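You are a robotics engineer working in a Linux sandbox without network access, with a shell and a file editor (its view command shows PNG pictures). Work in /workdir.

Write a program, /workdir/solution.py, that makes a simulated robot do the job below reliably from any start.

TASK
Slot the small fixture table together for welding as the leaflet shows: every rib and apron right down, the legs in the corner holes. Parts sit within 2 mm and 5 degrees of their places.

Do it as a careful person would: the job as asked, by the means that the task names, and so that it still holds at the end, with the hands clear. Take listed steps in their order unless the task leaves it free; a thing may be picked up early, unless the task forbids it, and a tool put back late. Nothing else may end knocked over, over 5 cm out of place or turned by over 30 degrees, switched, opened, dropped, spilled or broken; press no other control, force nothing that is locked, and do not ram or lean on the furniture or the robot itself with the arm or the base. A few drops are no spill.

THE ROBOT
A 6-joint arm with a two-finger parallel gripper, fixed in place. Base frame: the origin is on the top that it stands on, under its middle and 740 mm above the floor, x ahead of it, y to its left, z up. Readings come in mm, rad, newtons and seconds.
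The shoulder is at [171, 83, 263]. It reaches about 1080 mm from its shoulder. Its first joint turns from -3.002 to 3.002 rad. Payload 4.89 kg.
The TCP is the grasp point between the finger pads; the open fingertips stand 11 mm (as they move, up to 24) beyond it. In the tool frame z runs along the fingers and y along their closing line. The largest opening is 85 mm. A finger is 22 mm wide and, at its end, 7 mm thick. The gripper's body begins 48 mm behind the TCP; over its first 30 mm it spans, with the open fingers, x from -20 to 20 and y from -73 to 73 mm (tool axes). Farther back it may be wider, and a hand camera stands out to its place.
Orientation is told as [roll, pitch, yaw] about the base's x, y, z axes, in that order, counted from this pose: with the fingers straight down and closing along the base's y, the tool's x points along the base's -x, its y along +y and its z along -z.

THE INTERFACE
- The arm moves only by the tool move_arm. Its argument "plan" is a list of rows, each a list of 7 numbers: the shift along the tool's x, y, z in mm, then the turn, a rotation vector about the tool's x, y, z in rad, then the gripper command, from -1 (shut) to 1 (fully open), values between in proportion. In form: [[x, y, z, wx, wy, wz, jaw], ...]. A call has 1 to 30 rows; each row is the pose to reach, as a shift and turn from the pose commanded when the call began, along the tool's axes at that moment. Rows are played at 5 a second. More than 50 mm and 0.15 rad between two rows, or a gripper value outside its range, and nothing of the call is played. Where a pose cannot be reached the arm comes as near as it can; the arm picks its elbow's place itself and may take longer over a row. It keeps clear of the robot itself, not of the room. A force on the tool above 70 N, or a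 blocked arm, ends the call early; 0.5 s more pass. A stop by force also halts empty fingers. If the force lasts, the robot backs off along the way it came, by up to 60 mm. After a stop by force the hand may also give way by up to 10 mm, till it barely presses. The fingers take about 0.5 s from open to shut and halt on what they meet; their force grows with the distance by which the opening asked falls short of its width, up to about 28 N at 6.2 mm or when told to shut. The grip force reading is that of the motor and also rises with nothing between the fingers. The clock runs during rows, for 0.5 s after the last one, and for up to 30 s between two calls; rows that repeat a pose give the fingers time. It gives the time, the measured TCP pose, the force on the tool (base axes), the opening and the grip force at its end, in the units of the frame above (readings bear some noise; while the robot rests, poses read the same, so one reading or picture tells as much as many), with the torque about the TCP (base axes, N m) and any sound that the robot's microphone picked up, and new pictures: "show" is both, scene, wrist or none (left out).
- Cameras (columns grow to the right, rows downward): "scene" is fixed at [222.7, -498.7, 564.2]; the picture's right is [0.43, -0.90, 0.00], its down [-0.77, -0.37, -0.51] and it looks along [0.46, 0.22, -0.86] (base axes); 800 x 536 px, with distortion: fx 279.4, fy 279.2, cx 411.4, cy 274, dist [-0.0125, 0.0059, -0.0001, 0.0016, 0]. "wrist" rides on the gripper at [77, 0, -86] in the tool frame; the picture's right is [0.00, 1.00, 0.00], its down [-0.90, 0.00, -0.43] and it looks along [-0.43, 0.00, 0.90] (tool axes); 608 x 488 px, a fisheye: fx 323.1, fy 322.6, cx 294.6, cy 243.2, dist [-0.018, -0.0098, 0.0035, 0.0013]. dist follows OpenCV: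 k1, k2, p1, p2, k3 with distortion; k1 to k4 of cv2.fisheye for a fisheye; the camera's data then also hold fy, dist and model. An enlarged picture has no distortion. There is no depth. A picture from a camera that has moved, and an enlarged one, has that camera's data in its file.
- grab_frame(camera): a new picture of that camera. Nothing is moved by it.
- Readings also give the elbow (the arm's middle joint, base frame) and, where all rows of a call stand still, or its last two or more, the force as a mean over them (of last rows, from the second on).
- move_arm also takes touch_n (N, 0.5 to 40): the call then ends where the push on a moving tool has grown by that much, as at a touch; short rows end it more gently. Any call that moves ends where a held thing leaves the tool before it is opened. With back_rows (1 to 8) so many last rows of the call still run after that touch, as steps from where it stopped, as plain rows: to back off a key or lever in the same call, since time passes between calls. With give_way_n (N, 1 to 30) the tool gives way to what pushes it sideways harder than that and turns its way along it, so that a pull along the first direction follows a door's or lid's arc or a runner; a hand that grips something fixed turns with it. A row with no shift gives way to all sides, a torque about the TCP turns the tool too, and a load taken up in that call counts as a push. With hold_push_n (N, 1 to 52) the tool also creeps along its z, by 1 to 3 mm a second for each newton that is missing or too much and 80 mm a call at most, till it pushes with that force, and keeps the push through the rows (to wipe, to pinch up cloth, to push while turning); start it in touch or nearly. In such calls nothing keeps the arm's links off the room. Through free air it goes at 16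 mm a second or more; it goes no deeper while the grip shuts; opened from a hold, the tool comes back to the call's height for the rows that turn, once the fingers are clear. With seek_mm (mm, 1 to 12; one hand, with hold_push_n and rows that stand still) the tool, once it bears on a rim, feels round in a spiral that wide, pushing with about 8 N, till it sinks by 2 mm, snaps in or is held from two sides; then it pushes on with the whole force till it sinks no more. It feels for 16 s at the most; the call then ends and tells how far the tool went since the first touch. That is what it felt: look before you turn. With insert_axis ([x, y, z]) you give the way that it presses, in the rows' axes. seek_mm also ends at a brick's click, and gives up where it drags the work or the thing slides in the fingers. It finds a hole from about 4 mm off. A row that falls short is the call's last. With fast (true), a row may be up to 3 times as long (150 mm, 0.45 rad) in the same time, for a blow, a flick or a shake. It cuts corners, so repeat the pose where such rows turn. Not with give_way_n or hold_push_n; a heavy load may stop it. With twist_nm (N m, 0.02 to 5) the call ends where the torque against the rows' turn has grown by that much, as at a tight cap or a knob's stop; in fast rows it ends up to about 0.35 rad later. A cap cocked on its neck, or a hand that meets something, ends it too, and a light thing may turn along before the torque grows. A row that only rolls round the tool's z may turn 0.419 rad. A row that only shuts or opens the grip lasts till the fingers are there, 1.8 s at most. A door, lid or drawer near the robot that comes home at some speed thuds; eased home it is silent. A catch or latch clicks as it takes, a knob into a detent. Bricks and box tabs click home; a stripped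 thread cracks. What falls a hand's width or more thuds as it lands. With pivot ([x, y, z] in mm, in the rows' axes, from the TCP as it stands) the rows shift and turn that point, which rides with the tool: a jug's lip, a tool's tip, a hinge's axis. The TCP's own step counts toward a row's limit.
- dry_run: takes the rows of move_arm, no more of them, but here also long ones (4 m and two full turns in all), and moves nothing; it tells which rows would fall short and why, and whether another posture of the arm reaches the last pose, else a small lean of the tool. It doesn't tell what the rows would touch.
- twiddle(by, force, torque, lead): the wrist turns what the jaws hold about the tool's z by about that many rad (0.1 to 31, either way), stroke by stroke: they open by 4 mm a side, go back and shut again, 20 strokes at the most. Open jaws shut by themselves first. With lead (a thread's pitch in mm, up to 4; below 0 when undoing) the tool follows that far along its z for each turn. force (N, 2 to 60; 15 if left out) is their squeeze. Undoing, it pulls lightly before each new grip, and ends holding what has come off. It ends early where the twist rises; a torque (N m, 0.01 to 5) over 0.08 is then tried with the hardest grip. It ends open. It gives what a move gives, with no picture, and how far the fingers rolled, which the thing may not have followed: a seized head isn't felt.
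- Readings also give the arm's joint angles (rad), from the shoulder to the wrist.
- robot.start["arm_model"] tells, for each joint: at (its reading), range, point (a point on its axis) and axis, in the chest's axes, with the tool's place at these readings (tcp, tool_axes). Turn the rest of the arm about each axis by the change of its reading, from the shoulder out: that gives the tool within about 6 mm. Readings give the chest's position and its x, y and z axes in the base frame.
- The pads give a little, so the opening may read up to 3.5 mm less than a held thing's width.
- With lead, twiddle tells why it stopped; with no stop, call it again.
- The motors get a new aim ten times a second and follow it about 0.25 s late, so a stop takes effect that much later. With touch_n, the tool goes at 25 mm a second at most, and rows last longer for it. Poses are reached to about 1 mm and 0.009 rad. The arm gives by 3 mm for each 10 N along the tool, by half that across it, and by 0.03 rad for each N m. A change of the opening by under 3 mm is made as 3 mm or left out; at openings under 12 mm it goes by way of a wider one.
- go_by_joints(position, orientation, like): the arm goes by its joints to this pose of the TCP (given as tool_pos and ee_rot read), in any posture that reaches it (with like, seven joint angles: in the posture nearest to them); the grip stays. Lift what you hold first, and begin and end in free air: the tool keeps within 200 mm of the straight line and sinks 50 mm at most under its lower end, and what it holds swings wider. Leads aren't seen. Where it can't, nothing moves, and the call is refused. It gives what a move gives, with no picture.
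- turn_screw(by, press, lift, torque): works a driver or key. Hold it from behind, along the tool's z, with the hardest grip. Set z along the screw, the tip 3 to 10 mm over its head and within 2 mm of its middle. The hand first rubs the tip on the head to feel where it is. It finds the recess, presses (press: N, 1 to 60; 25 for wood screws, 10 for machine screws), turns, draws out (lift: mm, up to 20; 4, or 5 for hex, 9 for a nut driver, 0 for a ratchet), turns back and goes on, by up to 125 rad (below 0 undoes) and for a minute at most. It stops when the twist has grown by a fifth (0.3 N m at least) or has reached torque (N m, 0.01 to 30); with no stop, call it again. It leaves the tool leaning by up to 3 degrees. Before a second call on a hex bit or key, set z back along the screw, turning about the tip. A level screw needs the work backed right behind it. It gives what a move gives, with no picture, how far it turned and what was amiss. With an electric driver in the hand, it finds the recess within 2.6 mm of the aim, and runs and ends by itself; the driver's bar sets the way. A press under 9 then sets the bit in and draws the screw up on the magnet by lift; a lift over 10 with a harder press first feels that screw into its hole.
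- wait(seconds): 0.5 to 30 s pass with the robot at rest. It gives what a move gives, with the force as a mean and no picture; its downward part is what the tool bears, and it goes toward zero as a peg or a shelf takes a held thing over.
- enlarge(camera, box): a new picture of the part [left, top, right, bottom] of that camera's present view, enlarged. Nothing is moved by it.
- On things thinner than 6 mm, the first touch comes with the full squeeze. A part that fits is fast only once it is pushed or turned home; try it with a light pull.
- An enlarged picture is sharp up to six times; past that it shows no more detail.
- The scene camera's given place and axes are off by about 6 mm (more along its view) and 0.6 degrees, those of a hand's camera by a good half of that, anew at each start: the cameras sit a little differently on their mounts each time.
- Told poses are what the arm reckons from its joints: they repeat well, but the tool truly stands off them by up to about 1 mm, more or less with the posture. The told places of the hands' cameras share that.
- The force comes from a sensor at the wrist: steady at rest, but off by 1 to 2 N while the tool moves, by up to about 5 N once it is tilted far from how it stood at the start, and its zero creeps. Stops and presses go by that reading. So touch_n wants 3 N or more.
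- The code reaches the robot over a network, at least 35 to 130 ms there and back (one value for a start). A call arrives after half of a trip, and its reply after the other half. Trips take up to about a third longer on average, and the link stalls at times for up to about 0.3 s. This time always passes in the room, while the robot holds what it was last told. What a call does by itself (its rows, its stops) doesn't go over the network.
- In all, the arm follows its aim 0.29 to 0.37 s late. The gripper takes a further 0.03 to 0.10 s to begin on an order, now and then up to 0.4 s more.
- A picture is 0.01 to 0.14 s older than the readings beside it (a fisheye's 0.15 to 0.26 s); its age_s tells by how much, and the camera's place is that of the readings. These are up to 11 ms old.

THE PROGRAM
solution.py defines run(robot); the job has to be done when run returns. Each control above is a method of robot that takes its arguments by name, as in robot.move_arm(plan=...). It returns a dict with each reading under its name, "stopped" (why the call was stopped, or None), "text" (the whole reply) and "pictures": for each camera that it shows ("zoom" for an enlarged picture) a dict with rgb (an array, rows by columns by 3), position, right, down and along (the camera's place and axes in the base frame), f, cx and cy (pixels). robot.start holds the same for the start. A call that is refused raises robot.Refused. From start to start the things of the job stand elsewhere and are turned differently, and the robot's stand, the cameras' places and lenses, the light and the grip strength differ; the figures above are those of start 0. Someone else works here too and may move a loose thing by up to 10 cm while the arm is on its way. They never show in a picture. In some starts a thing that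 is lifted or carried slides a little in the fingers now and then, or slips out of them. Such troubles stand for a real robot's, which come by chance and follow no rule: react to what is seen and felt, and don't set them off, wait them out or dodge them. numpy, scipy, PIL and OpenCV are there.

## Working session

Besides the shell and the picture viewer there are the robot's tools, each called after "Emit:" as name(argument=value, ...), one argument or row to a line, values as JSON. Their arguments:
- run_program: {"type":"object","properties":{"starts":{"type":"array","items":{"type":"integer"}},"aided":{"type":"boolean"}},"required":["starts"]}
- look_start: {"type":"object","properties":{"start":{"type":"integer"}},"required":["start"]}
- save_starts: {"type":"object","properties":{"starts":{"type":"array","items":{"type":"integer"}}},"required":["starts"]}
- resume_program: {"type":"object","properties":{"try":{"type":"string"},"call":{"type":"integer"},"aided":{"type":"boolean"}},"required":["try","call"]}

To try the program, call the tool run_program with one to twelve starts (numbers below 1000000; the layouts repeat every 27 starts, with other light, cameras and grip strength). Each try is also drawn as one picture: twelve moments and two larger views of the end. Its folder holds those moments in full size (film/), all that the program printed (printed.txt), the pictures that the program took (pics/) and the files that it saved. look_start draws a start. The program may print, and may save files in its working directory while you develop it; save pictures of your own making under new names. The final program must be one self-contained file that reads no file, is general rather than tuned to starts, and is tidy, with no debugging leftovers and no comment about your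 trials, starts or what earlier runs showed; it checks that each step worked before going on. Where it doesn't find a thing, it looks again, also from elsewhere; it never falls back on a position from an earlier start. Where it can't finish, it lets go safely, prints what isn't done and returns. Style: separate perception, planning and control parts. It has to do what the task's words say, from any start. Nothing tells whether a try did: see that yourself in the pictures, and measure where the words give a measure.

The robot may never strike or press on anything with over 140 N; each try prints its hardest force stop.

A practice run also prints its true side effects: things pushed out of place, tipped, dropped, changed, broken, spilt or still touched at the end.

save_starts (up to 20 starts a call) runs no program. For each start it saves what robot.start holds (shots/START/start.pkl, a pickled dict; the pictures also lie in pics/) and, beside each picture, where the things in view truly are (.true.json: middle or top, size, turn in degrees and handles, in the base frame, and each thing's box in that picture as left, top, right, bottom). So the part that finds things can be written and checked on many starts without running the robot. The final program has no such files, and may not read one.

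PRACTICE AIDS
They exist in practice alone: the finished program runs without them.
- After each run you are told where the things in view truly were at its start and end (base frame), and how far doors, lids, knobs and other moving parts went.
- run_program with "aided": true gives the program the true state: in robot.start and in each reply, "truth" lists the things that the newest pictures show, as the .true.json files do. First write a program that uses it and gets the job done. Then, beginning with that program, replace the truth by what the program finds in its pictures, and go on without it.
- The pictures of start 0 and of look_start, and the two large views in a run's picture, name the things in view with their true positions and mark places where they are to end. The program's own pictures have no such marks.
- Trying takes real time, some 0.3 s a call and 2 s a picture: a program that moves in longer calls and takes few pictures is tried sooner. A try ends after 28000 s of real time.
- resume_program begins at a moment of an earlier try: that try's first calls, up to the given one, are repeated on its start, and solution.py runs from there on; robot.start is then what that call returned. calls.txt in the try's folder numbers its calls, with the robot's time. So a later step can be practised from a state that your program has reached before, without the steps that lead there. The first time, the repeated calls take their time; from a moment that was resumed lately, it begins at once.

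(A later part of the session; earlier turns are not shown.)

```bash
cd /workdir; cat src/65_grasp.py src/70_arm.py
```

```text
# ======================================================================================
# Planning: grasps
# ======================================================================================

PART_GAP = 17.0  # opening that passes between the parts in a rack
LEG_GAP = 38.0
APPROACH = 45.0
OVERHANG = 14.5  # of a flat part over the bench's edge
GRASP_MARGIN = 1.5


@dataclass(eq=False)
class Grip:
    """A way to hold a thing: the hand's pose in the thing's frame, the opening before, and its drawbacks."""
    hand: Pose
    gap: float
    width: float
    cost: float = 0.0
    seats: bool = False  # a part held so can go straight into its place


@dataclass(eq=False)
class Move:
    """A grip, the pose that the thing is to get by it, and whether that is its place on the plate."""
    grip: Grip
    target: Pose
    final: bool


def flipped(pose):
    """The same place for a part, end for end."""
    return pose.nudged([0, 0, 0, 0, 0, np.pi])


def face_grips(kind):
    """Grips on a part's faces, from its top edge or its bottom edge."""
    best_lean = 0.17 if kind.lengthwise else -0.08  # lets the camera gauge the held part
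    sides = combinations((0, np.pi), (0, np.pi))
    for depth, along, lean, gap in combinations((30, 22, 15, 11.5), (0, -6, 6, -25, 25, -50, 50),
                                                (0.17, 0.06, -0.08, -0.25, 0.35), (PART_GAP, 11)):
        axes = hand_axes(0, lean)
        hand = Pose(np.array([along, 0, -depth]) - fingertip(THICKNESS) * axes[:, 2], axes)
        cost = (30 - depth) / 40 + abs(along) / 50 + abs(lean - best_lean) + (PART_GAP - gap) / 20
        for roll, yaw in sides:
            side = Pose(-BODY_HEIGHT * UP * (roll > 0), turn([roll, 0, 0]) @ turn(UP * yaw))
            seats = roll == 0 and abs(along) <= (25 if kind.lengthwise else 6)
            yield Grip(side @ hand, gap, THICKNESS, cost + 2 * (roll > 0), seats)


def pinch_grips(kind):
    """Grips across a flat part's width; the shut fingertips end level with its far face."""
    for along, lean, skew, gap in combinations((0, -12, 12, -25, 25, -40, 40, -55, 55), (0, -0.25, 0.25, -0.5, 0.5),
                                               (0, -0.25, 0.25), (58, 51)):
        on_tab = any(abs(along - tab) < 19 for tab in kind.tabs)
        width = BODY_HEIGHT + TAB_HEIGHT * on_tab
        axes = turn([skew, 0, 0]) @ hand_axes(0, lean)
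        sink = THICKNESS / 2 - PAD_WIDTH / 2 * abs(np.sin(lean)) + width / 2 * abs(np.sin(skew))
        hand = Pose(np.array([along, 0, -sink]) - fingertip(width) * axes[:, 2], axes)
        cost = abs(along) / 50 + abs(lean) + 2 * abs(skew) + (58 - gap) / 25
        for roll, yaw in combinations((-np.pi / 2, np.pi / 2), (0, np.pi)):
            side = Pose(-width / 2 * UP, turn([roll, 0, 0]) @ turn(UP * yaw))
            if gap > width + 7:
                yield Grip(side @ hand, gap, width, cost)


def hand_fits(reach, hand, gap, solids, lift=0.0):
    """Whether the open hand can come along its fingers to this pose, and then rise by `lift`."""
    way = hand.backed(np.array([0, 0.25, 0.6, 1]) * APPROACH)
    return (reach.allows(way).all() and reach.allows(hand.shifted(lift * UP), 2)
            and clearance(way, body_balls(gap), solids, reach).min() > GRASP_MARGIN)


def overhanging(place, outward):
    """The poses of a flat part over the bench's edge: top edge outward first, each with either face up."""
    for z, beyond in ((outward, OVERHANG), (-outward, OVERHANG - BODY_HEIGHT)):
        for x in (np.cross(UP, outward), np.cross(outward, UP)):
            yield Pose(place + beyond * outward + THICKNESS / 2 * UP, axes_of(x, z))


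def plan_part_move(reach, part, seat, edge, solids):
    """The best way to bring a part to its seat or else to the bench's `edge`, to be taken anew there; or None."""
    def cost(grip):
        hand = part.pose @ grip.hand
        return grip.cost + 2 * (not grip.seats) + 0.4 * tilt_of(-hand.axes[:, 2]) + 0.04 * abs(reach.roll(hand) + 0.5)

    grips = [*face_grips(part.kind), *([] if part.racked else pinch_grips(part.kind))]
    for grip in sorted((grip for grip in grips if (part.pose @ grip.hand).axes[2, 2] < 0.1), key=cost):
        if not hand_fits(reach, part.pose @ grip.hand, grip.gap, [*solids, part_solid(part)], 60):
            continue
        seats = sorted((seat, flipped(seat)), key=lambda pose: abs(reach.roll(pose @ grip.hand) + 0.5))
        for target in seats if grip.seats else ():
            if hand_fits(reach, target @ grip.hand, PART_GAP, solids, 70):
                return Move(grip, target, True)
        for target in overhanging(*edge) if edge else ():
            if hand_fits(reach, (target @ grip.hand).shifted(2 * UP * (grip.width > THICKNESS)), grip.gap, solids, 60):
                return Move(grip, target, False)
    return None


def between_pads(held):
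    """The pose in the hand that the flat pads leave a part in."""
    x = unit(held.axes[:, 0] * [1, 0, 1])
    return Pose(held.position * [1, 0, 1], axes_of(x, np.cross(x, [0, np.sign(held.axes[1, 1]), 0])))


def leg_in_the_way(legs, part, move):
    """A loose leg that the hand or the part would come too near in this move, or None."""
    balls = np.concatenate([body_balls(move.grip.gap), part_balls(part.kind, move.grip.hand.inverse())])
    ways = [(pose @ move.grip.hand).shifted(np.outer(np.arange(0, 100, 15), UP)) for pose in (part.pose, move.target)]
    for leg in legs:
        if min(clearance(way, balls, [leg_solid(leg)]).min() for way in ways) < 7:
            return leg
    return None


def plan_press(reach, pose, point, solids):
    """The hand's pose with its shut fingertips on this point of a part's top edge, or None."""
    along = np.arctan2(*pose.axes[1::-1, 0])
    hands = [Pose(point + fingertip(0) * UP, hand_axes(along + yaw)) for yaw in np.array([1, -1, 0.5, -0.5, 1.5, -1.5]) * np.pi / 2]
    return next((hand for hand in hands if hand_fits(reach, hand.shifted(4 * UP), 0.0, solids)), None)


def choose_edge(reach, bench):
    """A free place on the bench's front edge where a level hand can take a part, and the way outward; or None."""
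    places, outward = bench.ground.front_edge()
    patch = combinations(np.arange(-70, 1, 10), np.arange(-130, 131, 10), [4]) @ bench.ground.frame.axes.T
    grip = next(grip for grip in face_grips(LONG_RIB) if grip.hand.position[2] > 12)
    for place in sorted(places, key=lambda place: np.linalg.norm(place - bench.plate.centre)):
        free = (min(solid.distance(place + patch).min() for solid in bench.things()) > 15
                and bench.ground.distance(place + patch).min() > 3.9
                and bench.ground.holds(place + patch + 15 * outward).all())
        hands = [pose.shifted(4 * outward) @ grip.hand for pose in overhanging(place, outward)][:2]
        if free and any(hand_fits(reach, hand, PART_GAP, bench.solids(), 150) for hand in hands):
            return place, outward
    return None


def leg_grips(level):
    """Grips on a leg, for a move in which it is tilted by at most the angle `level`."""
    depths = np.arange(3.0, LEG_LENGTH - SPIGOT_HEIGHT)
    tip = fingertip(2 * LEG_RADIUS)
    for slant in np.radians(np.arange(-135, 136, 15)):
        axes = hand_axes(0, slant)
        for depth, overlap in combinations((10, 16, 24, 32, 40, 48), (-3, 0, 3, 8, 13)):
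            hand = Pose(-depth * UP - (tip - overlap) * axes[:, 2], axes)
            x, _, z = hand.inverse().carry(np.outer(depths, -UP)).T
            touching = depths[(np.abs(x) < PAD_WIDTH / 2) & (z < tip) & (z > tip - 36)]
            if len(touching) >= 8:
                weakness = (12 + np.sin(level) * abs(touching.mean() - 39)) / len(touching)
                if weakness < 2.6:
                    yield Grip(hand, LEG_GAP, 2 * LEG_RADIUS, weakness)


def best_spin(reach, leg, hand, gap, solids):
    """The leg's pose, spun about its axis, that best suits this hand on it, and its cost; or None."""
    spins = np.outer(np.radians(np.arange(0, 360, 7.5)), UP)
    legs = leg @ Pose(np.zeros_like(spins), turn(spins))
    hands = legs @ hand
    usable = (hands.axes[:, 2, 2] < -0.45) & reach.allows(hands) & reach.allows(hands.backed(APPROACH))
    usable &= reach.allows(hands.shifted(60 * UP), 2)
    if usable.any():
        usable[usable] = clearance(hands[usable], body_balls(2 * LEG_RADIUS)[::2], solids) > 1
    if not usable.any():
        return None
    legs, hands = legs[usable], hands[usable]
    room = np.min([clearance(hands.backed(back), body_balls(gap), solids, reach)
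                   for back in (0, APPROACH / 2, APPROACH)], 0)
    cost = (tilt_of(-hands.axes[..., 2]) + 2 * np.abs(hands.axes[:, 2, 1]) + 0.06 * np.abs(reach.roll(hands))
            + 2 / np.clip(room, 3, 30) + 0.3 * ~reach.allows(hands.shifted(100 * UP), 25))
    cost[room < 2.5] = np.inf
    return (legs[np.argmin(cost)], cost.min()) if np.isfinite(cost.min()) else None


def plan_leg_move(reach, leg, target, solids, skew=0.0):
    """The best grip to take a leg and set it down at `target`, and both poses as spun for it; or None.

    With `skew`, the fingers shut askew on a lying leg and so turn it about its middle first.
    """
    middle = leg.backed(LEG_LENGTH / 2)
    turned = Pose(middle.position, turn(UP * skew) @ middle.axes).backed(-LEG_LENGTH / 2)
    gap = LEG_GAP + 28 * abs(skew)
    tilts = tilt_of(np.array([leg.axes[:, 2], target.axes[:, 2]]))

    def least_cost(grip):
        return grip.cost + np.abs(tilt_of(-grip.hand.axes[:, 2]) - tilts).sum()

    best, lowest = None, np.inf
    for grip in sorted(leg_grips(min(tilts.max(), np.pi / 2)), key=least_cost):
        if least_cost(grip) + 0.3 >= lowest:
            break
        if clearance(turned @ grip.hand, body_balls(gap), [leg_solid(leg)]) < 2:
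            continue
        pick = best_spin(reach, turned, grip.hand, gap, solids)
        place = pick and best_spin(reach, target, grip.hand, LEG_GAP - 5, solids)
        if place and grip.cost + pick[1] + place[1] < lowest:
            best, lowest = (Grip(grip.hand, gap, grip.width), pick[0], place[0]), grip.cost + pick[1] + place[1]
    return best


def parking_places(reach, bench, leg):
    """Free places for a leg, well away from the plate and the racks, the handiest first."""
    places = bench.ground.open_places(62)
    room = np.min([solid.distance(places + 20 * UP) for solid in bench.things(but=[leg])], 0)
    cost = (np.abs(np.linalg.norm((places - reach.shoulder)[:, :2], axis=1) - 560) - 2 * np.minimum(room, 130)
            + 0.3 * np.linalg.norm(places - leg.position, axis=1))
    return places[best_apart(places, (cost.max(initial=0) + 1 - cost) * (room > 65), 100, 4)]


def plan_parking(reach, bench, leg):
    """A move that puts a leg aside, upright if it can or else lying ready to be raised; or None."""
    solids = bench.solids(but=[leg])
    places = parking_places(reach, bench, leg)
    for place in places[:2]:
        if plan := plan_leg_move(reach, leg, Pose(place + LEG_LENGTH * UP, np.eye(3)), solids):
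            return plan
    for skew in (0, -0.3, 0.3, -0.6, 0.6) if tilt_of(leg.axes[:, 2]) > 1.2 else (0,):
        for place, angle in itertools.product(places[:2], (0, 0.8, -0.8, 1.6, -1.6)):
            axis = heading(reach.bearing(place) + angle)
            target = Pose(place + LEG_RADIUS * UP + LEG_LENGTH / 2 * axis, axes_about(axis))
            if plan := plan_leg_move(reach, leg, target, solids, skew):
                return plan
    return None


# ======================================================================================
# Control: the arm and the hand camera
# ======================================================================================

class Setback(Exception):
    """A step did not work out; the job looks afresh and tries again."""


class Arm:
    def __init__(self, robot):
        self.robot = robot
        self.reach = Reach(robot.start)
        self.mount = np.zeros(6)
        self.held_width = None
        self._read(robot.start)
        self.aim = self.pose
        self.opening = min(self.gap, FULL_GAP)

    def _read(self, reply):
        self.pose = Pose(np.array(reply["tool_pos"], float),
                         Rotation.from_euler("xyz", reply["ee_rot"]).as_matrix() @ HAND_DOWN)
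        self.gap = float(reply["finger_gap"])

    def _is_at(self, pose, distance, angle):
        return (np.abs(self.pose.position - pose.position).max() < distance
                and np.abs(rotvec(self.pose.axes @ pose.axes.T)).max() < angle)

    def _play(self, poses, **options):
        """Plays the poses as rows; tells whether all of them ran."""
        jaw = float(np.clip(2 * self.opening / FULL_GAP - 1, -1, 1))
        for first in range(0, len(poses), 30):
            batch = poses[first:first + 30]
            steps = [self.aim.inverse() @ pose for pose in batch]
            try:
                reply = self.robot.move_arm(plan=[[*map(float, step.position), *map(float, rotvec(step.axes)), jaw]
                                                  for step in steps], **options)
            except self.robot.Refused as refusal:
                raise Setback(f"a move was refused: {refusal}") from refusal
            self._read(reply)
            ran = not reply["stopped"] and "out of reach" not in reply["text"]
            self.aim = batch[-1] if ran and self._is_at(batch[-1], 6, 0.05) else self.pose
            if self.held_width and abs(self.gap - self.held_width) > 2.5:
                self.held_width = self.gap if self.gap > 1.5 else None
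                raise Setback("the held thing slipped in or out of the fingers")
            if not ran:
                return False
        return True

    def _rows(self, start, goal, step):
        """Rows from start to goal, at most `step` apart, that begin and end gently."""
        for count in itertools.count(1):
            shares = np.arange(count + 1) / count
            line = self.reach.line(start, goal, shares - 0.09 * np.sin(2 * np.pi * shares))
            turns = rotvec(np.swapaxes(line.axes[:-1], 1, 2) @ line.axes[1:])
            if (np.linalg.norm(np.diff(line.position, axis=0), axis=1).max() <= step
                    and np.linalg.norm(turns, axis=1).max() <= 0.14):
                return [line[i] for i in range(1, count + 1)]

    def move(self, *goals, step=45.0):
        """Goes through these poses in free air and comes to rest at the last."""
        rows = [row for start, goal in zip((self.aim, *goals), goals) for row in self._rows(start, goal, step)]
        if not self._play(rows + rows[-1:]):
            raise Setback("the arm did not get where it was sent")

    def settle(self, goal, step=15.0):
        """Goes to a pose as exactly as the arm's smallest steps allow."""
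        self.move(goal, step=step)
        if not self._is_at(goal, 0.8, 0.007):
            shift, twist = goal.position - self.pose.position, rotvec(goal.axes @ self.pose.axes.T)
            self.move(Pose(goal.position + shift * (np.abs(shift) > 0.7),
                           turn(twist * (np.abs(twist) > 0.006)) @ goal.axes))
            self.aim = goal

    def feel(self, goal, force, step=5.0):
        """Goes slowly towards a pose; tells whether it touched something on the way."""
        return not self._play(self._rows(self.aim, goal, step), touch_n=force)

    def seek_down(self, force, width):
        """Pushes straight down with this force and feels round for the way in."""
        self._play([self.aim] * 4, hold_push_n=force, seek_mm=width, insert_axis=list(map(float, -self.aim.axes[2])))
        self.aim = self.pose

    def open(self, gap):
        self.held_width = None
        self.opening = gap
        self._play([self.aim] * 3)

    def grip(self, widths):
        """Shuts the fingers on a thing of one of these widths."""
        gap, self.opening = self.opening, 0.0
        self._play([self.aim] * 4)
        if self.gap < 1.5 or not any(-3.6 < self.gap - width < 2.5 for width in widths):
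            self.open(gap)
            raise Setback("the fingers did not close on the thing")
        self.held_width = self.gap

    def travel(self, goal, solids, gap=None, load=None):
        """Goes to a pose over all these solids, with the `load` balls in hand or else to arrive with this gap."""
        if gap is not None and gap < self.opening:
            self.opening = gap
        balls = [body_balls(round(self.gap)), body_balls(self.opening) if load is None else load]
        way = plan_travel(self.reach, self.aim, goal, np.concatenate(balls), solids)
        if way is None:
            raise Setback("there is no way for the arm to go")
        self.move(*way, step=45.0 if load is None else 30.0)
        if gap is not None and gap > self.opening:
            self.open(gap)

    def look(self, box=None):
        """A new picture of the hand camera, enlarged if a box is given."""
        reply = self.robot.enlarge(camera="wrist", box=list(box)) if box else self.robot.grab_frame(camera="wrist")
        view = View(reply["pictures"]["zoom" if box else "wrist"], self.mount)
        balls = hand_balls(self.gap)
        view.hide(self.pose.carry(balls[:, :3]), balls[:, 3] + 1.5)
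        return view
```

```bash
cd /workdir; cat src/75_scout.py
```

```text
# ======================================================================================
# Control: looking about
# ======================================================================================

WIDE_BOX = (125, 60, 465, 400)
SIDE_BOX = (140, 90, 450, 370)
CLOSE_BOX = (185, 130, 405, 350)
AHEAD_BOX = (175, 0, 415, 320)
HELD_BOX = (145, 90, 445, 390)
LOOKOUT_HEIGHT = 370.0
# Places to survey the bench from, as (u, v) of the plate.
SURVEY = ((-400, -70), (-250, -150), (-80, -50), (110, -130), (300, -40))
WIDER_SURVEY = ((480, -130), (200, 80), (-20, -200), (-230, 80), (-420, -190), (-520, 40))


class Scout:
    """Moves the hand camera about and keeps the record of the bench up to date."""

    def __init__(self, arm):
        self.arm, self.reach = arm, arm.reach
        self.bench = None
        self.last_seen = None  # where to begin the search for a lost thing

    def look_from(self, hand, box=None):
        self.arm.travel(hand, self.bench.solids(), FULL_GAP)
        return self.arm.look(box)

    def look_at(self, target, distance, yaws, leans, box=None):
        """A picture from the first of these hand poses that can be taken up, or None."""
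        hands = viewpoints(self.reach, self.bench.solids(), target, distance, yaws, leans)
        return self.look_from(hands[0], box) if len(hands.position) else None

    def look_round(self, target, distance, count, box):
        hands = spread_viewpoints(self.reach, self.bench.solids(), target, distance, count, self.arm.aim)
        return [self.look_from(hand, box) for hand in hands]

    def overview(self, target):
        """A list of one wide picture from high above, or of none."""
        yaws = self.reach.bearing(target) - np.array([2.6, 1.6, 0])
        for distance in (380, 340, 300):
            if view := self.look_at(target, distance, yaws, (0.44, 0.55, 0.3)):
                return [view]
        return []

    def survey(self, places):
        return [view for place in places for view in self.overview(self.bench.plate.at(*place))]

    def find_plate(self):
        """Looks out from places round the robot, first where the scene camera points, till the plate shows."""
        scene = View(self.arm.robot.start["pictures"]["scene"])
        ahead = self.reach.bearing((scene.position + scene.on_level(scene.centre, 0)) / 2)
        self.arm.move(raised(self.reach, self.arm.aim, LOOKOUT_HEIGHT))
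        self.arm.open(FULL_GAP)
        for bearing in ahead + np.array([0, 0.4, -0.4, 0.8, -0.8, 1.2, -1.2]):
            place = self.reach.shoulder * [1, 1, 0] + 590 * heading(bearing) + LOOKOUT_HEIGHT * UP
            self.arm.move(Pose(place, hand_axes(bearing + 0.9, 0.3)))
            if plate := find_plate(self.arm.look()):
                faces_robot = (self.reach.shoulder - plate.centre) @ heading(plate.yaw + np.pi / 2) > 0
                return Plate(plate.centre, plate.yaw + np.pi * (not faces_robot))
        raise Setback("the top plate is nowhere to be seen")

    def calibrate(self):
        """Fits the camera's mount and the plate's exact place to close pictures from four sides."""
        plate, views = self.bench.plate, []
        for distance in (260, 230):
            for quarter, (u, v) in enumerate(((50, 0), (-40, -30), (30, 30), (-50, -30))):
                yaws = plate.yaw - quarter * np.pi / 2 + np.array([0, -0.3, 0.3, -0.6, 0.6])
                views.append(self.look_at(plate.at(u, v), distance, yaws, (0.21, 0.35), WIDE_BOX))
            views = [view for view in views if view]
            if len(views) >= 3:
                mount, fitted, share = calibrate(views, plate)
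                if share > 0.5:
                    return mount, fitted
        raise Setback("the hand camera could not be calibrated on the plate")

    def get_bearings(self):
        """Finds the plate, the racks and the legs."""
        self.bench = Bench(self.find_plate())
        views = self.survey(SURVEY)
        self.bench.ground.add(views, self.bench.things())
        self.arm.mount, plate = self.calibrate()
        for view in views:
            view.set_mount(self.arm.mount)
        self.bench = Bench(plate)
        rows = [[Part(kinds[0], pose) for pose in find_rack(views, plate, kinds)] for kinds in RACKS]
        self.bench.fixtures += [solid for row in rows for solid in rack_solids(row)]
        self.bench.ground.add(views, self.bench.things())
        for kinds, row in zip(RACKS, rows):
            self.read_rack(kinds, [part.pose for part in row])
        self.add_legs(views)
        self.last_seen = plate.centre

    def read_rack(self, kinds, poses):
        """Tells the ribs from the aprons in a rack by the holes that show from the side."""
        rib, apron = kinds
        middle = np.mean([pose.position for pose in poses], 0) - 15 * UP
        across = np.arctan2(*poses[0].axes[1::-1, 1])
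        sides = sorted((across, across + np.pi), key=lambda yaw: abs(wrap(yaw - self.reach.bearing(middle) + 0.5)))
        parts = []
        for yaw in sides:
            if view := self.look_at(middle, 300, yaw + np.array([0, 0.3, -0.3]), (-0.15, -0.05), SIDE_BOX):
                fits = [fit_racked_part([view], rib, pose) for pose in poses]
                found = [Part(apron if hole_support(view, apron, pose) > 0.17 else rib, pose, True)
                         for pose, share in fits if share > 0.35]
                if len(found) > len(parts) and all(sum(p.kind is kind for p in found) <= len(kind.places) for kind in kinds):
                    parts = found
            if len(parts) == len(poses):
                break
        self.bench.parts += parts

    def is_new_leg(self, caps):
        """Whether the cap of a leg that is not yet known could be at these places."""
        free = [solid.distance(caps) > 4 for solid in self.bench.things()]
        return np.all([self.bench.ground.holds(caps), *free], 0)

    def inspect_leg(self, guess):
        """The leg that is at or near this pose, as close pictures show it; or None."""
        def wanted(caps):
            return (np.linalg.norm(caps - guess.position, axis=-1) < 50) & self.is_new_leg(caps)

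        views = self.look_round(guess.backed(30).position, 240, 2, CLOSE_BOX)
        if len(views) < 2:
            return None
        if self.bench.over_plate(guess.position) and tilt_of(guess.axes[:, 2]) < 0.1:
            socket = Pose(np.array([*guess.position[:2], LEG_LENGTH]), np.eye(3))
            return fit_set_leg(views, socket) or surest_leg(views, guess, wanted)
        leg = surest_leg(views, guess, wanted)
        self.bench.ground.add(views, [*self.bench.things(), *([leg_solid(leg)] if leg else [])])
        return leg

    def add_legs(self, views):
        """Has a close look at what these pictures show as legs, till all legs are known."""
        for guess, support in find_legs(views, self.is_new_leg) if len(views) > 1 else ():
            if self.bench.missing_legs() and support > 0.3 and self.is_new_leg(guess.position):
                if leg := self.inspect_leg(guess):
                    self.bench.legs.append(leg)

    def reinspect_leg(self, leg):
        """Replaces a loose leg's record by a fresh one, which it returns; None if the leg is gone."""
        self.bench.legs.remove(leg)
        if fresh := self.inspect_leg(leg):
            self.bench.legs.append(fresh)
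        else:
            self.last_seen = leg.position
        return fresh

    def glance_at_legs(self):
        """Makes sure that the loose legs are still where they were."""
        legs = list(self.bench.legs)
        if not legs:
            return
        caps, axes = np.array([leg.position for leg in legs]), np.array([leg.axes[:, 2] for leg in legs])
        middle = (caps.min(0) + caps.max(0)) * [0.5, 0.5, 0]
        yaws = self.reach.bearing(middle) - self.reach.roll(self.arm.aim) + sorted(span(3, 0.5), key=abs)
        hands = viewpoints(self.reach, self.bench.solids(), middle, 400, yaws, (0.3, 0.44, 0.15))
        hand = max(hands, key=lambda hand: in_sight(hand, caps).sum(), default=None)
        supports = leg_support([self.look_from(hand)], caps, axes, 1.5) if hand else np.zeros(len(legs))
        for leg, support in zip(legs, supports):
            if support < 0.3:
                self.reinspect_leg(leg)

    def search_places(self):
        """Places to search: where the thing was last seen, then round that, then all over the bench."""
        start = self.last_seen * [1, 1, 0]
        near = [start + 130 * heading(angle) for angle in np.arange(4) * np.pi / 2]
        far = [self.bench.plate.at(u, v, -PLATE_TOP) for u in np.arange(-450, 451, 180) for v in (60, -120)]
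        far.sort(key=lambda place: np.linalg.norm(place - start))
        return [place + 20 * UP for place in (start, *near, *far) if place is start or self.bench.ground.holds(place)]

    def search_legs(self):
        for places in (None, SURVEY, WIDER_SURVEY):
            if self.bench.missing_legs():
                self.add_legs(self.survey(places) if places else self.look_round(self.search_places()[0], 300, 3, WIDE_BOX))

    def search_part(self, kind):
        """Looks for a part of this kind that is not accounted for; tells whether it turned up."""
        known = [self.bench.fixtures[0], *map(part_solid, self.bench.all_parts())]
        for place in self.search_places():
            views = self.look_round(place, 300, 3, WIDE_BOX)
            pose, share = find_stray_part(views, kind, known) if len(views) > 1 else (None, 0)
            if share > 0.45 and np.linalg.norm((middle := pose.backed(BODY_HEIGHT / 2).position) - place) > 45:
                views = self.look_round(middle, 300, 3, WIDE_BOX) or views
                pose, share = max(find_stray_part(views, kind, known), fit_part(views, kind, pose, (2, 2, 2, 0.06, 0.02, 0.02)),
                                  key=lambda fit: fit[1])
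            if share > 0.6:
                self.bench.take_in(Part(kind, pose))
                self.bench.ground.add(views, self.bench.things())
                return True
        return False

    def find_edge(self):
        """A free place on the bench's front edge, measured closely, and the way outward; or None."""
        if edge := choose_edge(self.reach, self.bench):
            place, outward = edge
            yaws = np.arctan2(outward[1], outward[0]) + np.array([0, 0.4, -0.4])
            view = self.look_at(place, 260, yaws, (0.25, 0.1), SIDE_BOX)
            return view and fit_bench_edge(view, place, outward)
        return None

    def gauge(self, part):
        """The pose of a part that was put in its seat, as a picture from the side shows it; or None."""
        across = np.arctan2(*part.pose.axes[1::-1, 1])
        sides = sorted((across, across + np.pi), key=lambda yaw: abs(wrap(yaw - self.reach.bearing(part.pose.position) + 0.5)))
        for yaw in sides:
            if view := self.look_at(part.pose.position, 260, yaw + np.array([0, 0.3, -0.3]), (-0.2, -0.1), SIDE_BOX):
                shift = plate_as_seen(view, self.bench.plate).centre - self.bench.plate.centre
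                pose, share = fit_seated_part(view, part.kind, part.pose.shifted(shift))
                if share > 0.5:
                    return pose
        return None
```

```bash
cd /workdir; cat src/80_job.py
```

```text
# ======================================================================================
# Control: the job
# ======================================================================================

MOST_TRIES = 10  # for one place on the plate, steps on the way included
SLIDE_ROOM = 20.0  # what a held thing may have slid down before it is looked at


class Job:
    def __init__(self, robot):
        self.arm = Arm(robot)
        self.reach = self.arm.reach
        self.scout = Scout(self.arm)
        self.shaken = False  # something may have struck the work since it was last checked

    @property
    def bench(self):
        return self.scout.bench

    def open_steps(self):
        """What is still to be put in, in the leaflet's order: (kind, place), with no kind for a leg."""
        steps = [(kind, place) for kind in LEAFLET_ORDER for place in kind.places] + [(None, hole) for hole in CORNER_HOLES]
        done = {**self.bench.seated, **self.bench.set_legs} if self.bench else {}
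        return [step for step in steps if step[1] not in done]

    def carry_out(self):
        if not any(self.attempt(self.scout.get_bearings) for _ in range(2)):
            return
        tries = collections.Counter()
        while steps := self.open_steps():
            tries[steps[0]] += 1
            if tries[steps[0]] > MOST_TRIES:
                return
            self.attempt(self.advance)

    def attempt(self, action):
        try:
            action()
            return True
        except Setback as setback:
            print(f"Setback: {setback}.")
            self.shaken = True
            self.let_go()
            return False

    def let_go(self):
        """Sets down what the hand holds, if anything, and draws the hand back."""
        arm = self.arm
        if arm.opening == 0:
            self.scout.last_seen = arm.pose.position
        with contextlib.suppress(Setback):
            if arm.held_width:
                arm.feel(arm.aim.shifted(-arm.aim.position[2] * UP), 5)
        with contextlib.suppress(Setback):
            if arm.opening == 0:
                arm.open(min(arm.gap + 12, FULL_GAP))
            arm.feel(raised(self.reach, arm.aim.backed(APPROACH), 0), 15)

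    def advance(self):
        """Brings the record up to date and takes the next open step a stage further."""
        self.scout.glance_at_legs()
        self.scout.search_legs()
        kind, _ = self.open_steps()[0]
        if kind and self.bench.missing_parts(kind) > 0:
            self.scout.search_part(kind)
        if self.shaken:
            self.check_work()
        for kind, place in self.open_steps()[:1]:
            if kind:
                self.advance_part(kind, place)
            else:
                self.advance_leg(place)
        if not self.open_steps():
            self.check_legs()

    def check_work(self):
        """Goes over all that has been put in."""
        for place in list(self.bench.seated):
            self.press_home(place)
        self.check_legs()
        self.shaken = False

    # ---- ribs and aprons ----

    def advance_part(self, kind, place):
        bench = self.bench
        parts = sorted((part for part in bench.parts if part.kind is kind), key=lambda part: part.racked)
        if not parts:
            raise Setback(f"no {kind.name} was found")
        part, seat = parts[0], bench.seat(kind, place)
        solids = bench.solids(but=[part, *bench.legs])
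        move = plan_part_move(self.reach, part, seat, None, solids)
        if not move and not part.racked:
            move = plan_part_move(self.reach, part, seat, self.scout.find_edge(), solids)
        if not move:
            bench.parts.remove(part)
            raise Setback(f"the {kind.name} cannot be grasped where it is")
        if leg := leg_in_the_way(bench.legs, part, move):
            self.park(leg)
            return
        held = self.take_part(part, move.grip)
        if move.final:
            self.slot_in(kind, place, held, move.target)
            self.press_home(place)
        else:
            self.lay_down(kind, held, move)

    def take_part(self, part, grip):
        """Grasps and lifts a part; returns its pose in the hand."""
        arm, pose = self.arm, part.pose
        arm.travel((pose @ grip.hand).backed(80 if part.racked else APPROACH), self.bench.solids(), grip.gap)
        self.bench.parts.remove(part)
        self.scout.last_seen = pose.position
        if part.racked:
            pose, share = fit_racked_part([arm.look(AHEAD_BOX)], part.kind, pose)
            if share < 0.55:
                raise Setback(f"the {part.kind.name} has left its rack")
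        hand = pose @ grip.hand
        if grip.width == THICKNESS:
            self.reach_for(hand)
            arm.grip([THICKNESS])
            held = between_pads(arm.pose.inverse() @ pose)
        else:
            retreat = fingertip(grip.width) - fingertip(grip.gap)
            self.reach_for(hand.backed(4))
            if arm.feel(hand.backed(-retreat - 1.5), 3.5, step=1.5):
                arm.move(arm.aim.backed(retreat))
            arm.grip([BODY_HEIGHT, BODY_HEIGHT + TAB_HEIGHT])
            held = grip.hand.inverse().backed((grip.width - arm.gap) / 2)
        arm.move(arm.aim.shifted(25 * UP), step=12)
        return held

    def reach_for(self, hand):
        """Brings the open fingers along their length to this pose, stopping at a touch."""
        self.arm.settle(hand.backed(np.linalg.norm(hand.position - self.arm.aim.position)))
        if self.arm.feel(hand, 5) and np.linalg.norm(self.arm.pose.position - hand.position) > 3:
            raise Setback("a finger met something on the way to a grasp")

    def slot_in(self, kind, place, held, target):
        """Lowers the held part into its place and lets go of it."""
        arm, bench = self.arm, self.bench
        hanging = 4 + (TAB_HEIGHT if kind.lengthwise else BODY_HEIGHT)
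        standing = 3.0 if kind.lengthwise else NOTCH_DEPTH - 1
        for _ in range(3):
            arm.travel((target @ held.inverse()).shifted((hanging + SLIDE_ROOM) * UP), bench.solids(),
                       load=part_balls(kind, held))
            view = arm.look(AHEAD_BOX)
            pose, share = fit_held_part(view, kind, arm.pose @ held)
            if share < 0.6:
                raise Setback(f"the {kind.name} is not in the hand as it was grasped")
            held = arm.pose.inverse() @ pose
            hand = target.shifted(plate_as_seen(view, bench.plate).centre - bench.plate.centre) @ held.inverse()
            arm.settle(hand.shifted(hanging * UP))
            if self.lower(hand, 7, 2) < standing:
                break
        self.release(PART_GAP)
        bench.seated[place] = Part(kind, target)

    def lower(self, hand, force, seek):
        """Lowers the hand to this pose, feeling for the way in; returns how far above it the hand stays."""
        def height():
            return self.arm.pose.position[2] - hand.position[2]

        self.arm.feel(hand.shifted(-5 * UP), force, step=3)
        for _ in range(3):
            before = height()
            if before < 1.5:
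                break
            self.arm.seek_down(force + 4, seek)
            if height() > before - 2:
                break
        return height()

    def release(self, gap):
        self.arm.open(gap)
        self.arm.move(self.arm.aim.backed(APPROACH), step=15)

    def lay_down(self, kind, held, move):
        """Lays the held part flat over the bench's edge, to be taken anew."""
        hand = move.target @ held.inverse()
        self.arm.travel(hand.shifted(30 * UP), self.bench.solids(), load=part_balls(kind, held))
        self.arm.feel(hand.shifted(-3 * UP), 4, step=2.5)
        self.release(move.grip.gap)
        self.scout.last_seen = move.target.position

    def press_home(self, place):
        """Checks that a part is right down, and presses on it where it stands proud."""
        arm, part = self.arm, self.bench.seated[place]
        ends = np.outer((-0.37, 0.37), [part.kind.length, 0, 0])
        for force in (15, 25, 35, None):
            pose = self.scout.gauge(part)
            if pose is None:
                break
            rises = (pose.carry(ends / 0.74) - part.pose.carry(ends / 0.74))[:, 2]
            if rises.max() < SEATED_WITHIN:
                return
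            hand = force and plan_press(self.reach, pose, pose.carry(ends)[np.argmax(rises)], self.bench.solids(but=[part]))
            if not hand:
                self.bench.parts.append(Part(part.kind, pose))
                break
            arm.travel(hand.shifted(35 * UP), self.bench.solids(), 0.0)
            arm.feel(hand.shifted(-(rises.max() + force / 3) * UP), force, step=2.5)
            arm.move(hand.shifted(35 * UP), step=15)
        del self.bench.seated[place]
        raise Setback(f"a {part.kind.name} is not down in its place")

    # ---- legs ----

    def advance_leg(self, hole):
        """Puts a leg in this hole, or brings one to where it can be taken for that."""
        bench, socket = self.bench, self.bench.socket(hole)
        for known in sorted(bench.legs, key=lambda leg: (not bench.over_plate(leg.position), leg.axes[2, 2] < 0.9)):
            leg = self.scout.reinspect_leg(known)
            if not leg:
                raise Setback("a leg is no longer where it was")
            if stands_in(leg, socket):
                bench.legs.remove(leg)
            elif plan := plan_leg_move(self.reach, leg, socket, bench.solids(but=[leg])):
                self.set_leg(leg, *plan)
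            else:
                continue
            bench.set_legs[hole] = socket
            self.check_leg(hole)
            return
        if not bench.legs:
            raise Setback("no leg was found")
        self.park(*bench.legs)

    def park(self, *legs):
        """Moves one of these legs to a free place."""
        for known in legs:
            leg = self.scout.reinspect_leg(known)
            if plan := leg and plan_parking(self.reach, self.bench, leg):
                self.put_down_leg(self.take_leg(leg, *plan[:2]), plan[2])
                self.bench.legs.append(plan[2])
                self.scout.reinspect_leg(plan[2])
                return
        raise Setback("a leg cannot be grasped where it is")

    def take_leg(self, leg, grip, start):
        """Grasps and lifts a leg, which lies at `start` as spun for the grip; returns its pose in the hand."""
        arm, hand = self.arm, start @ grip.hand
        arm.travel(hand.backed(APPROACH), self.bench.solids(), grip.gap)
        self.bench.legs.remove(leg)
        self.scout.last_seen = leg.position
        self.reach_for(hand)
        arm.grip([grip.width])
        arm.move(arm.aim.shifted(25 * UP), step=12)
        return grip.hand.inverse()

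    def bring_leg(self, held, target, height):
        """Brings the held leg to this height over `target`; returns its pose in the hand as seen there."""
        arm = self.arm
        arm.travel((target @ held.inverse()).shifted((height + SLIDE_ROOM) * UP), self.bench.solids(),
                   load=leg_balls(held))
        held = fit_held_leg(arm.look(HELD_BOX), arm.pose, held)
        arm.settle((target @ held.inverse()).shifted((height + SLIDE_ROOM / 2) * UP))
        return held

    def put_down_leg(self, held, target):
        held = self.bring_leg(held, target, 0)
        self.arm.feel((target @ held.inverse()).shifted(-5 * UP), 4, step=2.5)
        self.release(LEG_GAP - 5)

    def set_leg(self, leg, grip, start, socket):
        """Takes a leg to its hole; puts it back if it does not get down between the ribs."""
        held = self.take_leg(leg, grip, start)
        for seek in (4, 8):
            held = self.bring_leg(held, socket, BODY_HEIGHT + TAB_HEIGHT)
            if self.lower(socket @ held.inverse(), 6, seek) < BODY_HEIGHT / 2:
                self.release(LEG_GAP - 5)
                return
        self.put_down_leg(held, start)
        self.bench.legs.append(leg)
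        raise Setback("something is in the way of a leg")

    def check_leg(self, hole):
        socket = self.bench.set_legs.pop(hole)
        leg = self.scout.inspect_leg(socket)
        if leg and stands_in(leg, socket):
            self.bench.set_legs[hole] = socket
            return
        self.bench.legs += [leg] if leg else []
        self.scout.last_seen = socket.position
        raise Setback("a leg is not down in its hole")

    def check_legs(self):
        """Looks at all legs that have been set, and more closely at any that seems amiss."""
        views = self.scout.look_round(self.bench.plate.at(0, 0, 60), 270, 2, WIDE_BOX) if self.bench.set_legs else []
        for hole, socket in list(self.bench.set_legs.items()):
            if not ((leg := fit_set_leg(views, socket)) and stands_in(leg, socket)):
                self.check_leg(hole)

    def finish(self):
        with contextlib.suppress(Setback):
            if self.arm.held_width:
                self.let_go()
            self.arm.move(raised(self.reach, self.arm.aim, 250))
        missing = [f"{kind.name if kind else 'leg'} at {place}" for kind, place in self.open_steps()]
        print("Not done: " + ", ".join(missing) + "." if missing else "The table is slotted together.")


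def run(robot):
    job = Job(robot)
    job.carry_out()
    job.finish()
```

```bash
cd /workdir; cat src/40_part.py src/45_stray.py
```

```text
# ======================================================================================
# Perception: ribs and aprons
# ======================================================================================

@dataclass(eq=False)
class Part:
    kind: Kind
    pose: Pose
    racked: bool = False


@functools.cache
def part_outline(kind, step):
    """Points along a part's outline in its middle plane, their outward normals, and a mark
    on those of the top, the bottom and the ends."""
    half, rows = kind.length / 2, []

    def line(start, end, normal, outer, least=1):
        count = max(least, round(np.hypot(*np.subtract(end, start)) / step))
        for t in (np.arange(count) + 0.5) / count:
            x, z = np.add(start, t * np.subtract(end, start))
            rows.append([x, 0, z, normal[0], 0, normal[1], outer])

    def broken_line(z, normal, gaps):
        stops = [-half, *sorted(x + side * width for x, width in gaps for side in (-1, 1)), half]
        for start, end in zip(stops[::2], stops[1::2]):
            line((start, z), (end, z), normal, True)

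    notches = [(x, 4.0) for x in kind.notches]
    broken_line(0, (0, 1), notches if kind.lengthwise else [])
    broken_line(-BODY_HEIGHT, (0, -1), [(x, 10.5) for x in kind.tabs] + ([] if kind.lengthwise else notches))
    mouth = -2.0 if kind.lengthwise else 2.0 - BODY_HEIGHT
    for side in (-1, 1):
        line((side * half, 0), (side * half, -BODY_HEIGHT), (side, 0), True, 3)
        for x in kind.notches:
            line((x + side * 2.4, mouth), (x + side * 2.4, -NOTCH_DEPTH), (-side, 0), False)
    for x in kind.tabs:
        line((x - 8, -BODY_HEIGHT - TAB_HEIGHT), (x + 8, -BODY_HEIGHT - TAB_HEIGHT), (0, -1), False)
    for x in kind.holes:
        for angle in np.arange(0.4, 2 * np.pi, np.pi / 4):
            rows.append([x + 8 * np.cos(angle), 0, 8 * np.sin(angle) - BODY_HEIGHT / 2,
                         -np.cos(angle), 0, -np.sin(angle), False])
    rows = np.array(rows)
    return rows[:, :3], rows[:, 3:6], rows[:, 6] > 0


def top_face_edges(kind, step):
    """Points and tangents round the narrow top face of a part."""
    points, normals, _ = part_outline(kind, step)
    top = points[(normals[:, 2] == 1) & (points[:, 2] == 0)]
    ends = [(x, y, 0) for x in (-kind.length / 2, kind.length / 2) for y in (-1, -0.5, 0, 0.5, 1)]
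    if kind.lengthwise:
        ends += [(x + side * NOTCH_MOUTH / 2, y, 0) for x in kind.notches for side in (-1, 1) for y in (-0.8, 0, 0.8)]
    sides = np.concatenate([top + [0, side * TOP_FACE / 2, 0] for side in (-1, 1)])
    return np.concatenate([sides, ends]), np.array([[1.0, 0, 0]] * len(sides) + [[0, 1.0, 0]] * len(ends))


def part_edges(kind, camera, step):
    """Points and tangents of the edges that show from `camera`, all in the part's frame."""
    if abs(camera[1]) < 0.15 * np.linalg.norm(camera) and camera[2] > 0:
        return top_face_edges(kind, step)
    points, normals, outer = part_outline(kind, step)
    face = np.array([0, np.sign(camera[1]) * THICKNESS / 2, 0])
    wall_shows = outer & ((unit(camera - points) * normals).sum(1) > 0.25)
    tangents = np.cross([0, 1.0, 0], normals)
    return np.concatenate([points + face, points[wall_shows] - face]), np.concatenate([tangents, tangents[wall_shows]])


def camera_in(pose, view):
    return (view.position - pose.position) @ pose.axes


def part_support(views, kind, pose, changes, blur, step=8.0):
    """Mean edge support for a part at each of the changed poses."""
    total, count, most = np.zeros(len(changes)), np.zeros(len(changes)), 0
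    for view in views:
        points, tangents = part_edges(kind, camera_in(pose, view), step)
        most += len(points)
        for first in range(0, len(changes), 2000):
            batch = slice(first, first + 2000)
            poses = pose.nudged(changes[batch])
            support, seen = edge_support(view, poses.carry(points), poses.swing(tangents), blur)
            total[batch] += support.sum(1)
            count[batch] += seen.sum(1)
    return total / np.maximum(count, 0.3 * most)


def best_change(views, kind, pose, blur, *ranges):
    changes = combinations(*ranges)
    return pose.nudged(changes[np.argmax(part_support(views, kind, pose, changes, blur))])


def fit_edges(views, edges_of, pose, doubt, reaches):
    """Fits a pose to the pictures; `doubt` is its standard deviation beforehand, in its own axes.

    `edges_of(pose, view)` gives the model's points and tangents. Returns the pose and the share
    of visible edge points that were found within a pixel.
    """
    doubt = np.asarray(doubt, float)
    change = np.zeros(6)
    for reach in reaches:
        now, matches = pose.nudged(change * doubt), []
        for view in views:
            points, tangents = edges_of(now, view)
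            pixels, normals, height = find_edges(view, view.rgb, now.carry(points), now.swing(tangents), reach)
            seen = view.clear(view.project(now.carry(points)), reach + 3)
            matches.append((view, points, (pixels, normals, np.clip(height / EDGE_CONTRAST - 0.3, 0, 1)), seen))

        def misfit(x):
            moved = pose.nudged(x * doubt)
            return np.concatenate([edge_misfit(view, moved.carry(points), found) for view, points, found, _ in matches])

        def softened(x, scale=max(0.5, reach / 4)):
            error = misfit(x) / scale
            return np.concatenate([np.sign(error) * np.sqrt(np.log1p(error ** 2)), x])

        change = least_squares(softened, change, diff_step=1e-3, max_nfev=20).x
    weight = np.concatenate([found[2] for _, _, found, _ in matches])
    visible = sum(seen.sum() for *_, seen in matches)
    return pose.nudged(change * doubt), np.sum(np.abs(misfit(change)) < weight) / max(visible, 10)


def fit_part(views, kind, pose, doubt, reaches=(4, 2, 2)):
    return fit_edges(views, lambda now, view: part_edges(kind, camera_in(now, view), 3.0), pose, doubt, reaches)


def fit_held_part(view, kind, pose):
    """The pose of a part that is held edge-on below the camera and may have slid, and how well it fits.

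    The width of its top face tells its height only roughly, so it counts as sunk only where that is plain.
    """
    found = best_change([view], kind, pose, 1.0,
                        [0], span(2.4, 0.12), np.arange(-24, 12, 1.5), [0], [0], span(0.008, 0.002))
    found = best_change([view], kind, found, 1.2, span(6, 0.3), [0], span(12 * kind.lengthwise, 0.5), [0], [0], [0])
    found, share = fit_part([view], kind, found, (2, 1, 2, 1e-4, 0.004, 0.005))
    risen = (pose.inverse() @ found).position[2]
    if risen > -2:
        found, _ = fit_part([view], kind, found.backed(risen), (2, 1, 0.05, 1e-4, 0.004, 0.005))
    return found, share


def fit_seated_part(view, kind, seat):
    """The pose of a part in or over its seat in a picture from the side, and how well it fits."""
    pose = best_change([view], kind, seat, 1.2, [0], [0], np.arange(-1, 30, 0.6), [0], span(0.16, 0.006), [0])
    return fit_part([view], kind, pose, (1, 0.1, 3, 0.002, 0.03, 0.001))


def find_rack(views, plate, kinds):
    """The poses of the row of parts of these two kinds that stands in its rack."""
    length, count = kinds[0].length, sum(len(kind.places) for kind in kinds)
    angle = plate.yaw + (0 if kinds[0].lengthwise else np.pi / 2)
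    grid = level_grid(plate.centre, (560, 560), 1.0, RACKED_TOP, angle)[:, ::4]
    support, seen = np.sum([edge_support(view, grid, heading(angle), 0.7) for view in views], 0, float)
    edge = support / np.maximum(seen, 2)
    face = np.minimum(np.roll(edge, 2, 0), np.roll(edge, -2, 0))
    within, round_about = (ndimage.uniform_filter1d(face, int(size / 8) * 2 + 1, 1) for size in (length, length + 60))
    part = ndimage.maximum_filter1d(within - 0.5 * round_about, 3, 0)
    offsets = (np.arange(count) - (count - 1) / 2) * RACK_PITCH
    row = sum(np.roll(part, int(offset), 0) for offset in offsets)
    middle = grid[np.unravel_index(np.argmax(row), row.shape)]
    return [Pose(middle + offset * heading(angle + np.pi / 2), turn(UP * angle)) for offset in offsets]


def fit_racked_part(views, kind, pose):
    """A racked part's pose near `pose`, and how well it fits."""
    pose = best_change(views, kind, pose, 1.0, span(12, 1), span(4, 0.4), [0], [0], [0], span(0.02, 0.01))
    return fit_part(views, kind, pose, (3, 2, 0.3, 0.004, 0.003, 0.02))


def hole_support(view, apron, pose):
    """How well a picture from the side shows an apron's holes in a part at this pose."""
    points, normals, _ = part_outline(apron, 8.0)
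    rims = slice(-8 * len(apron.holes), None)
    face = points[rims] + [0, np.sign(camera_in(pose, view)[1]) * THICKNESS / 2, 0]
    support, seen = edge_support(view, pose.carry(face), pose.swing(np.cross([0, 1.0, 0], normals[rims])), 1.2)
    return support.sum() / max(seen.sum(), 8)


# ======================================================================================
# Perception: a rib or apron that lies about in any pose
# ======================================================================================

def straight_edges(views, least, count):
    """End points of straight edges above the bench that several pictures show."""
    heights = combinations(np.arange(0, 91, 2.5), np.arange(0, 91, 2.5))
    shares = np.linspace(0, 1, 9)[:, None]
    edges, scores = [], []
    for view in views:
        lines = cv2.createLineSegmentDetector().detect(np.ascontiguousarray(view.rgb[..., 2]).astype(np.uint8))[0]
        lines = np.zeros((0, 2, 2)) if lines is None else lines.reshape(-1, 2, 2)
        lengths = np.linalg.norm(np.diff(view.on_level(lines, 20), axis=1)[:, 0], axis=-1)
        for i in np.argsort(-lengths)[:min(80, np.sum(lengths > least))]:
            ends = view.on_level(lines[i], heights[np.abs(np.diff(heights)[:, 0]) < 0.8 * lengths[i], :, None])
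            along = unit(ends[:, 1:] - ends[:, :1])
            found = [edge_support(other, ends[:, :1] + shares * (ends[:, 1:] - ends[:, :1]), along, 1.2)[0].mean(1)
                     for other in views if other is not view]
            support = np.mean(np.sqrt(found), 0)
            edges.append(ends[np.argmax(support)])
            scores.append(support.max() * min(lengths[i], 70) ** 0.3)
    edges = np.reshape(edges, (-1, 2, 3))
    return edges[best_apart(edges.mean(1), scores, 3, count)]


def outline_support(views, kind, poses, blur):
    """Mean edge support for the outline of a part at each of these poses, however they lie."""
    points, normals, _ = part_outline(kind, 12.0)
    tangents = poses.swing(np.cross([0, 1.0, 0], normals))
    total, count = 0, 0
    for view in views:
        facing_camera = (unit(view.position - poses.position) * poses.axes[..., 1]).sum(-1)
        face = np.sign(facing_camera)[:, None, None] * [0, THICKNESS / 2, 0]
        support, seen = edge_support(view, poses.carry(points + face), tangents, blur)
        weight = np.minimum(np.abs(facing_camera) / 0.3, 1)
        total, count = total + weight * support.sum(1), count + weight * seen.sum(1)
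    depth = np.maximum(-poses.carry(part_corners(kind))[..., 2].min(-1), 0)
    return total / np.maximum(count, 1.3 * len(points)) - 0.01 * depth


def part_corners(kind):
    return combinations((-kind.length / 2, kind.length / 2), [0], (0, -BODY_HEIGHT))


def poses_along(views, kind, edge):
    """Part poses that have this edge for one of their long edges."""
    x, rolls = unit(edge[1] - edge[0]), np.radians(np.arange(0, 360, 3))
    level = unit(np.cross(UP, x))
    across = np.outer(np.cos(rolls), np.cross(level, x)) + np.outer(np.sin(rolls), level)
    other = np.linspace(*edge, 9) + BODY_HEIGHT * across[:, None]
    support = np.mean([edge_support(view, other, x, 1.5)[0].mean(1) for view in views], 0) * (other[:, 4, 2] > -3)
    shifts = combinations(span(kind.length / 2, 2.0), (-THICKNESS / 2, THICKNESS / 2), [0], [0], [0], [0])
    poses = []
    for way in across[[0, *best_apart(across, support, 0.15, 2)]]:
        for top, z in ((edge.mean(0), -way), (edge.mean(0) + BODY_HEIGHT * way, way)):
            poses.append(Pose(top, axes_of(x, z)).nudged(shifts))
    return Pose(np.concatenate([p.position for p in poses]), np.concatenate([p.axes for p in poses]))


def climb_part(views, kind, pose):
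    scale = np.array([1, 1, 1, 1 / 30, 1 / 90, 1 / 90])
    for size, moves in zip(np.geomspace(2.0, 0.3, 8), np.random.default_rng(0).normal(size=(8, 150, 6))):
        moves[0] = 0
        poses = pose.nudged(moves * size * scale)
        support = outline_support(views, kind, poses, 1.2 if size < 0.8 else 2.5)
        pose = poses[np.argmax(support)]
    return pose, support.max()


def find_stray_part(views, kind, solids):
    """The best-fitting pose of a part that is none of these solids, and how well it fits."""
    def inside(points, depth):
        return np.min([solid.distance(points) for solid in solids], 0) < -depth

    edges = straight_edges(views, 22, 150)
    edges = edges[~inside(np.linspace(edges[:, 0], edges[:, 1], 5), -1.5).all(0)][:50]
    starts = []
    for edge in edges:
        poses = poses_along(views, kind, edge)
        support = outline_support(views, kind, poses, 2.0)
        starts.append((support.max(), poses[np.argmax(support)]))
    climbed = [climb_part(views, kind, pose) for _, pose in sorted(starts, key=lambda start: -start[0])[:14]]
    middle_line = combinations(np.linspace(-0.45, 0.45, 10) * kind.length, [0], (-8, -32))
    climbed = [(pose, support) for pose, support in climbed if inside(pose.carry(middle_line), -1).mean() < 0.4]
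    fits = [fit_part(views, kind, pose, (2, 2, 2, 0.06, 0.02, 0.02))
            for pose, _ in sorted(climbed, key=lambda found: -found[1])[:4]]
    return max(fits, key=lambda fit: fit[1], default=(None, 0.0))
```

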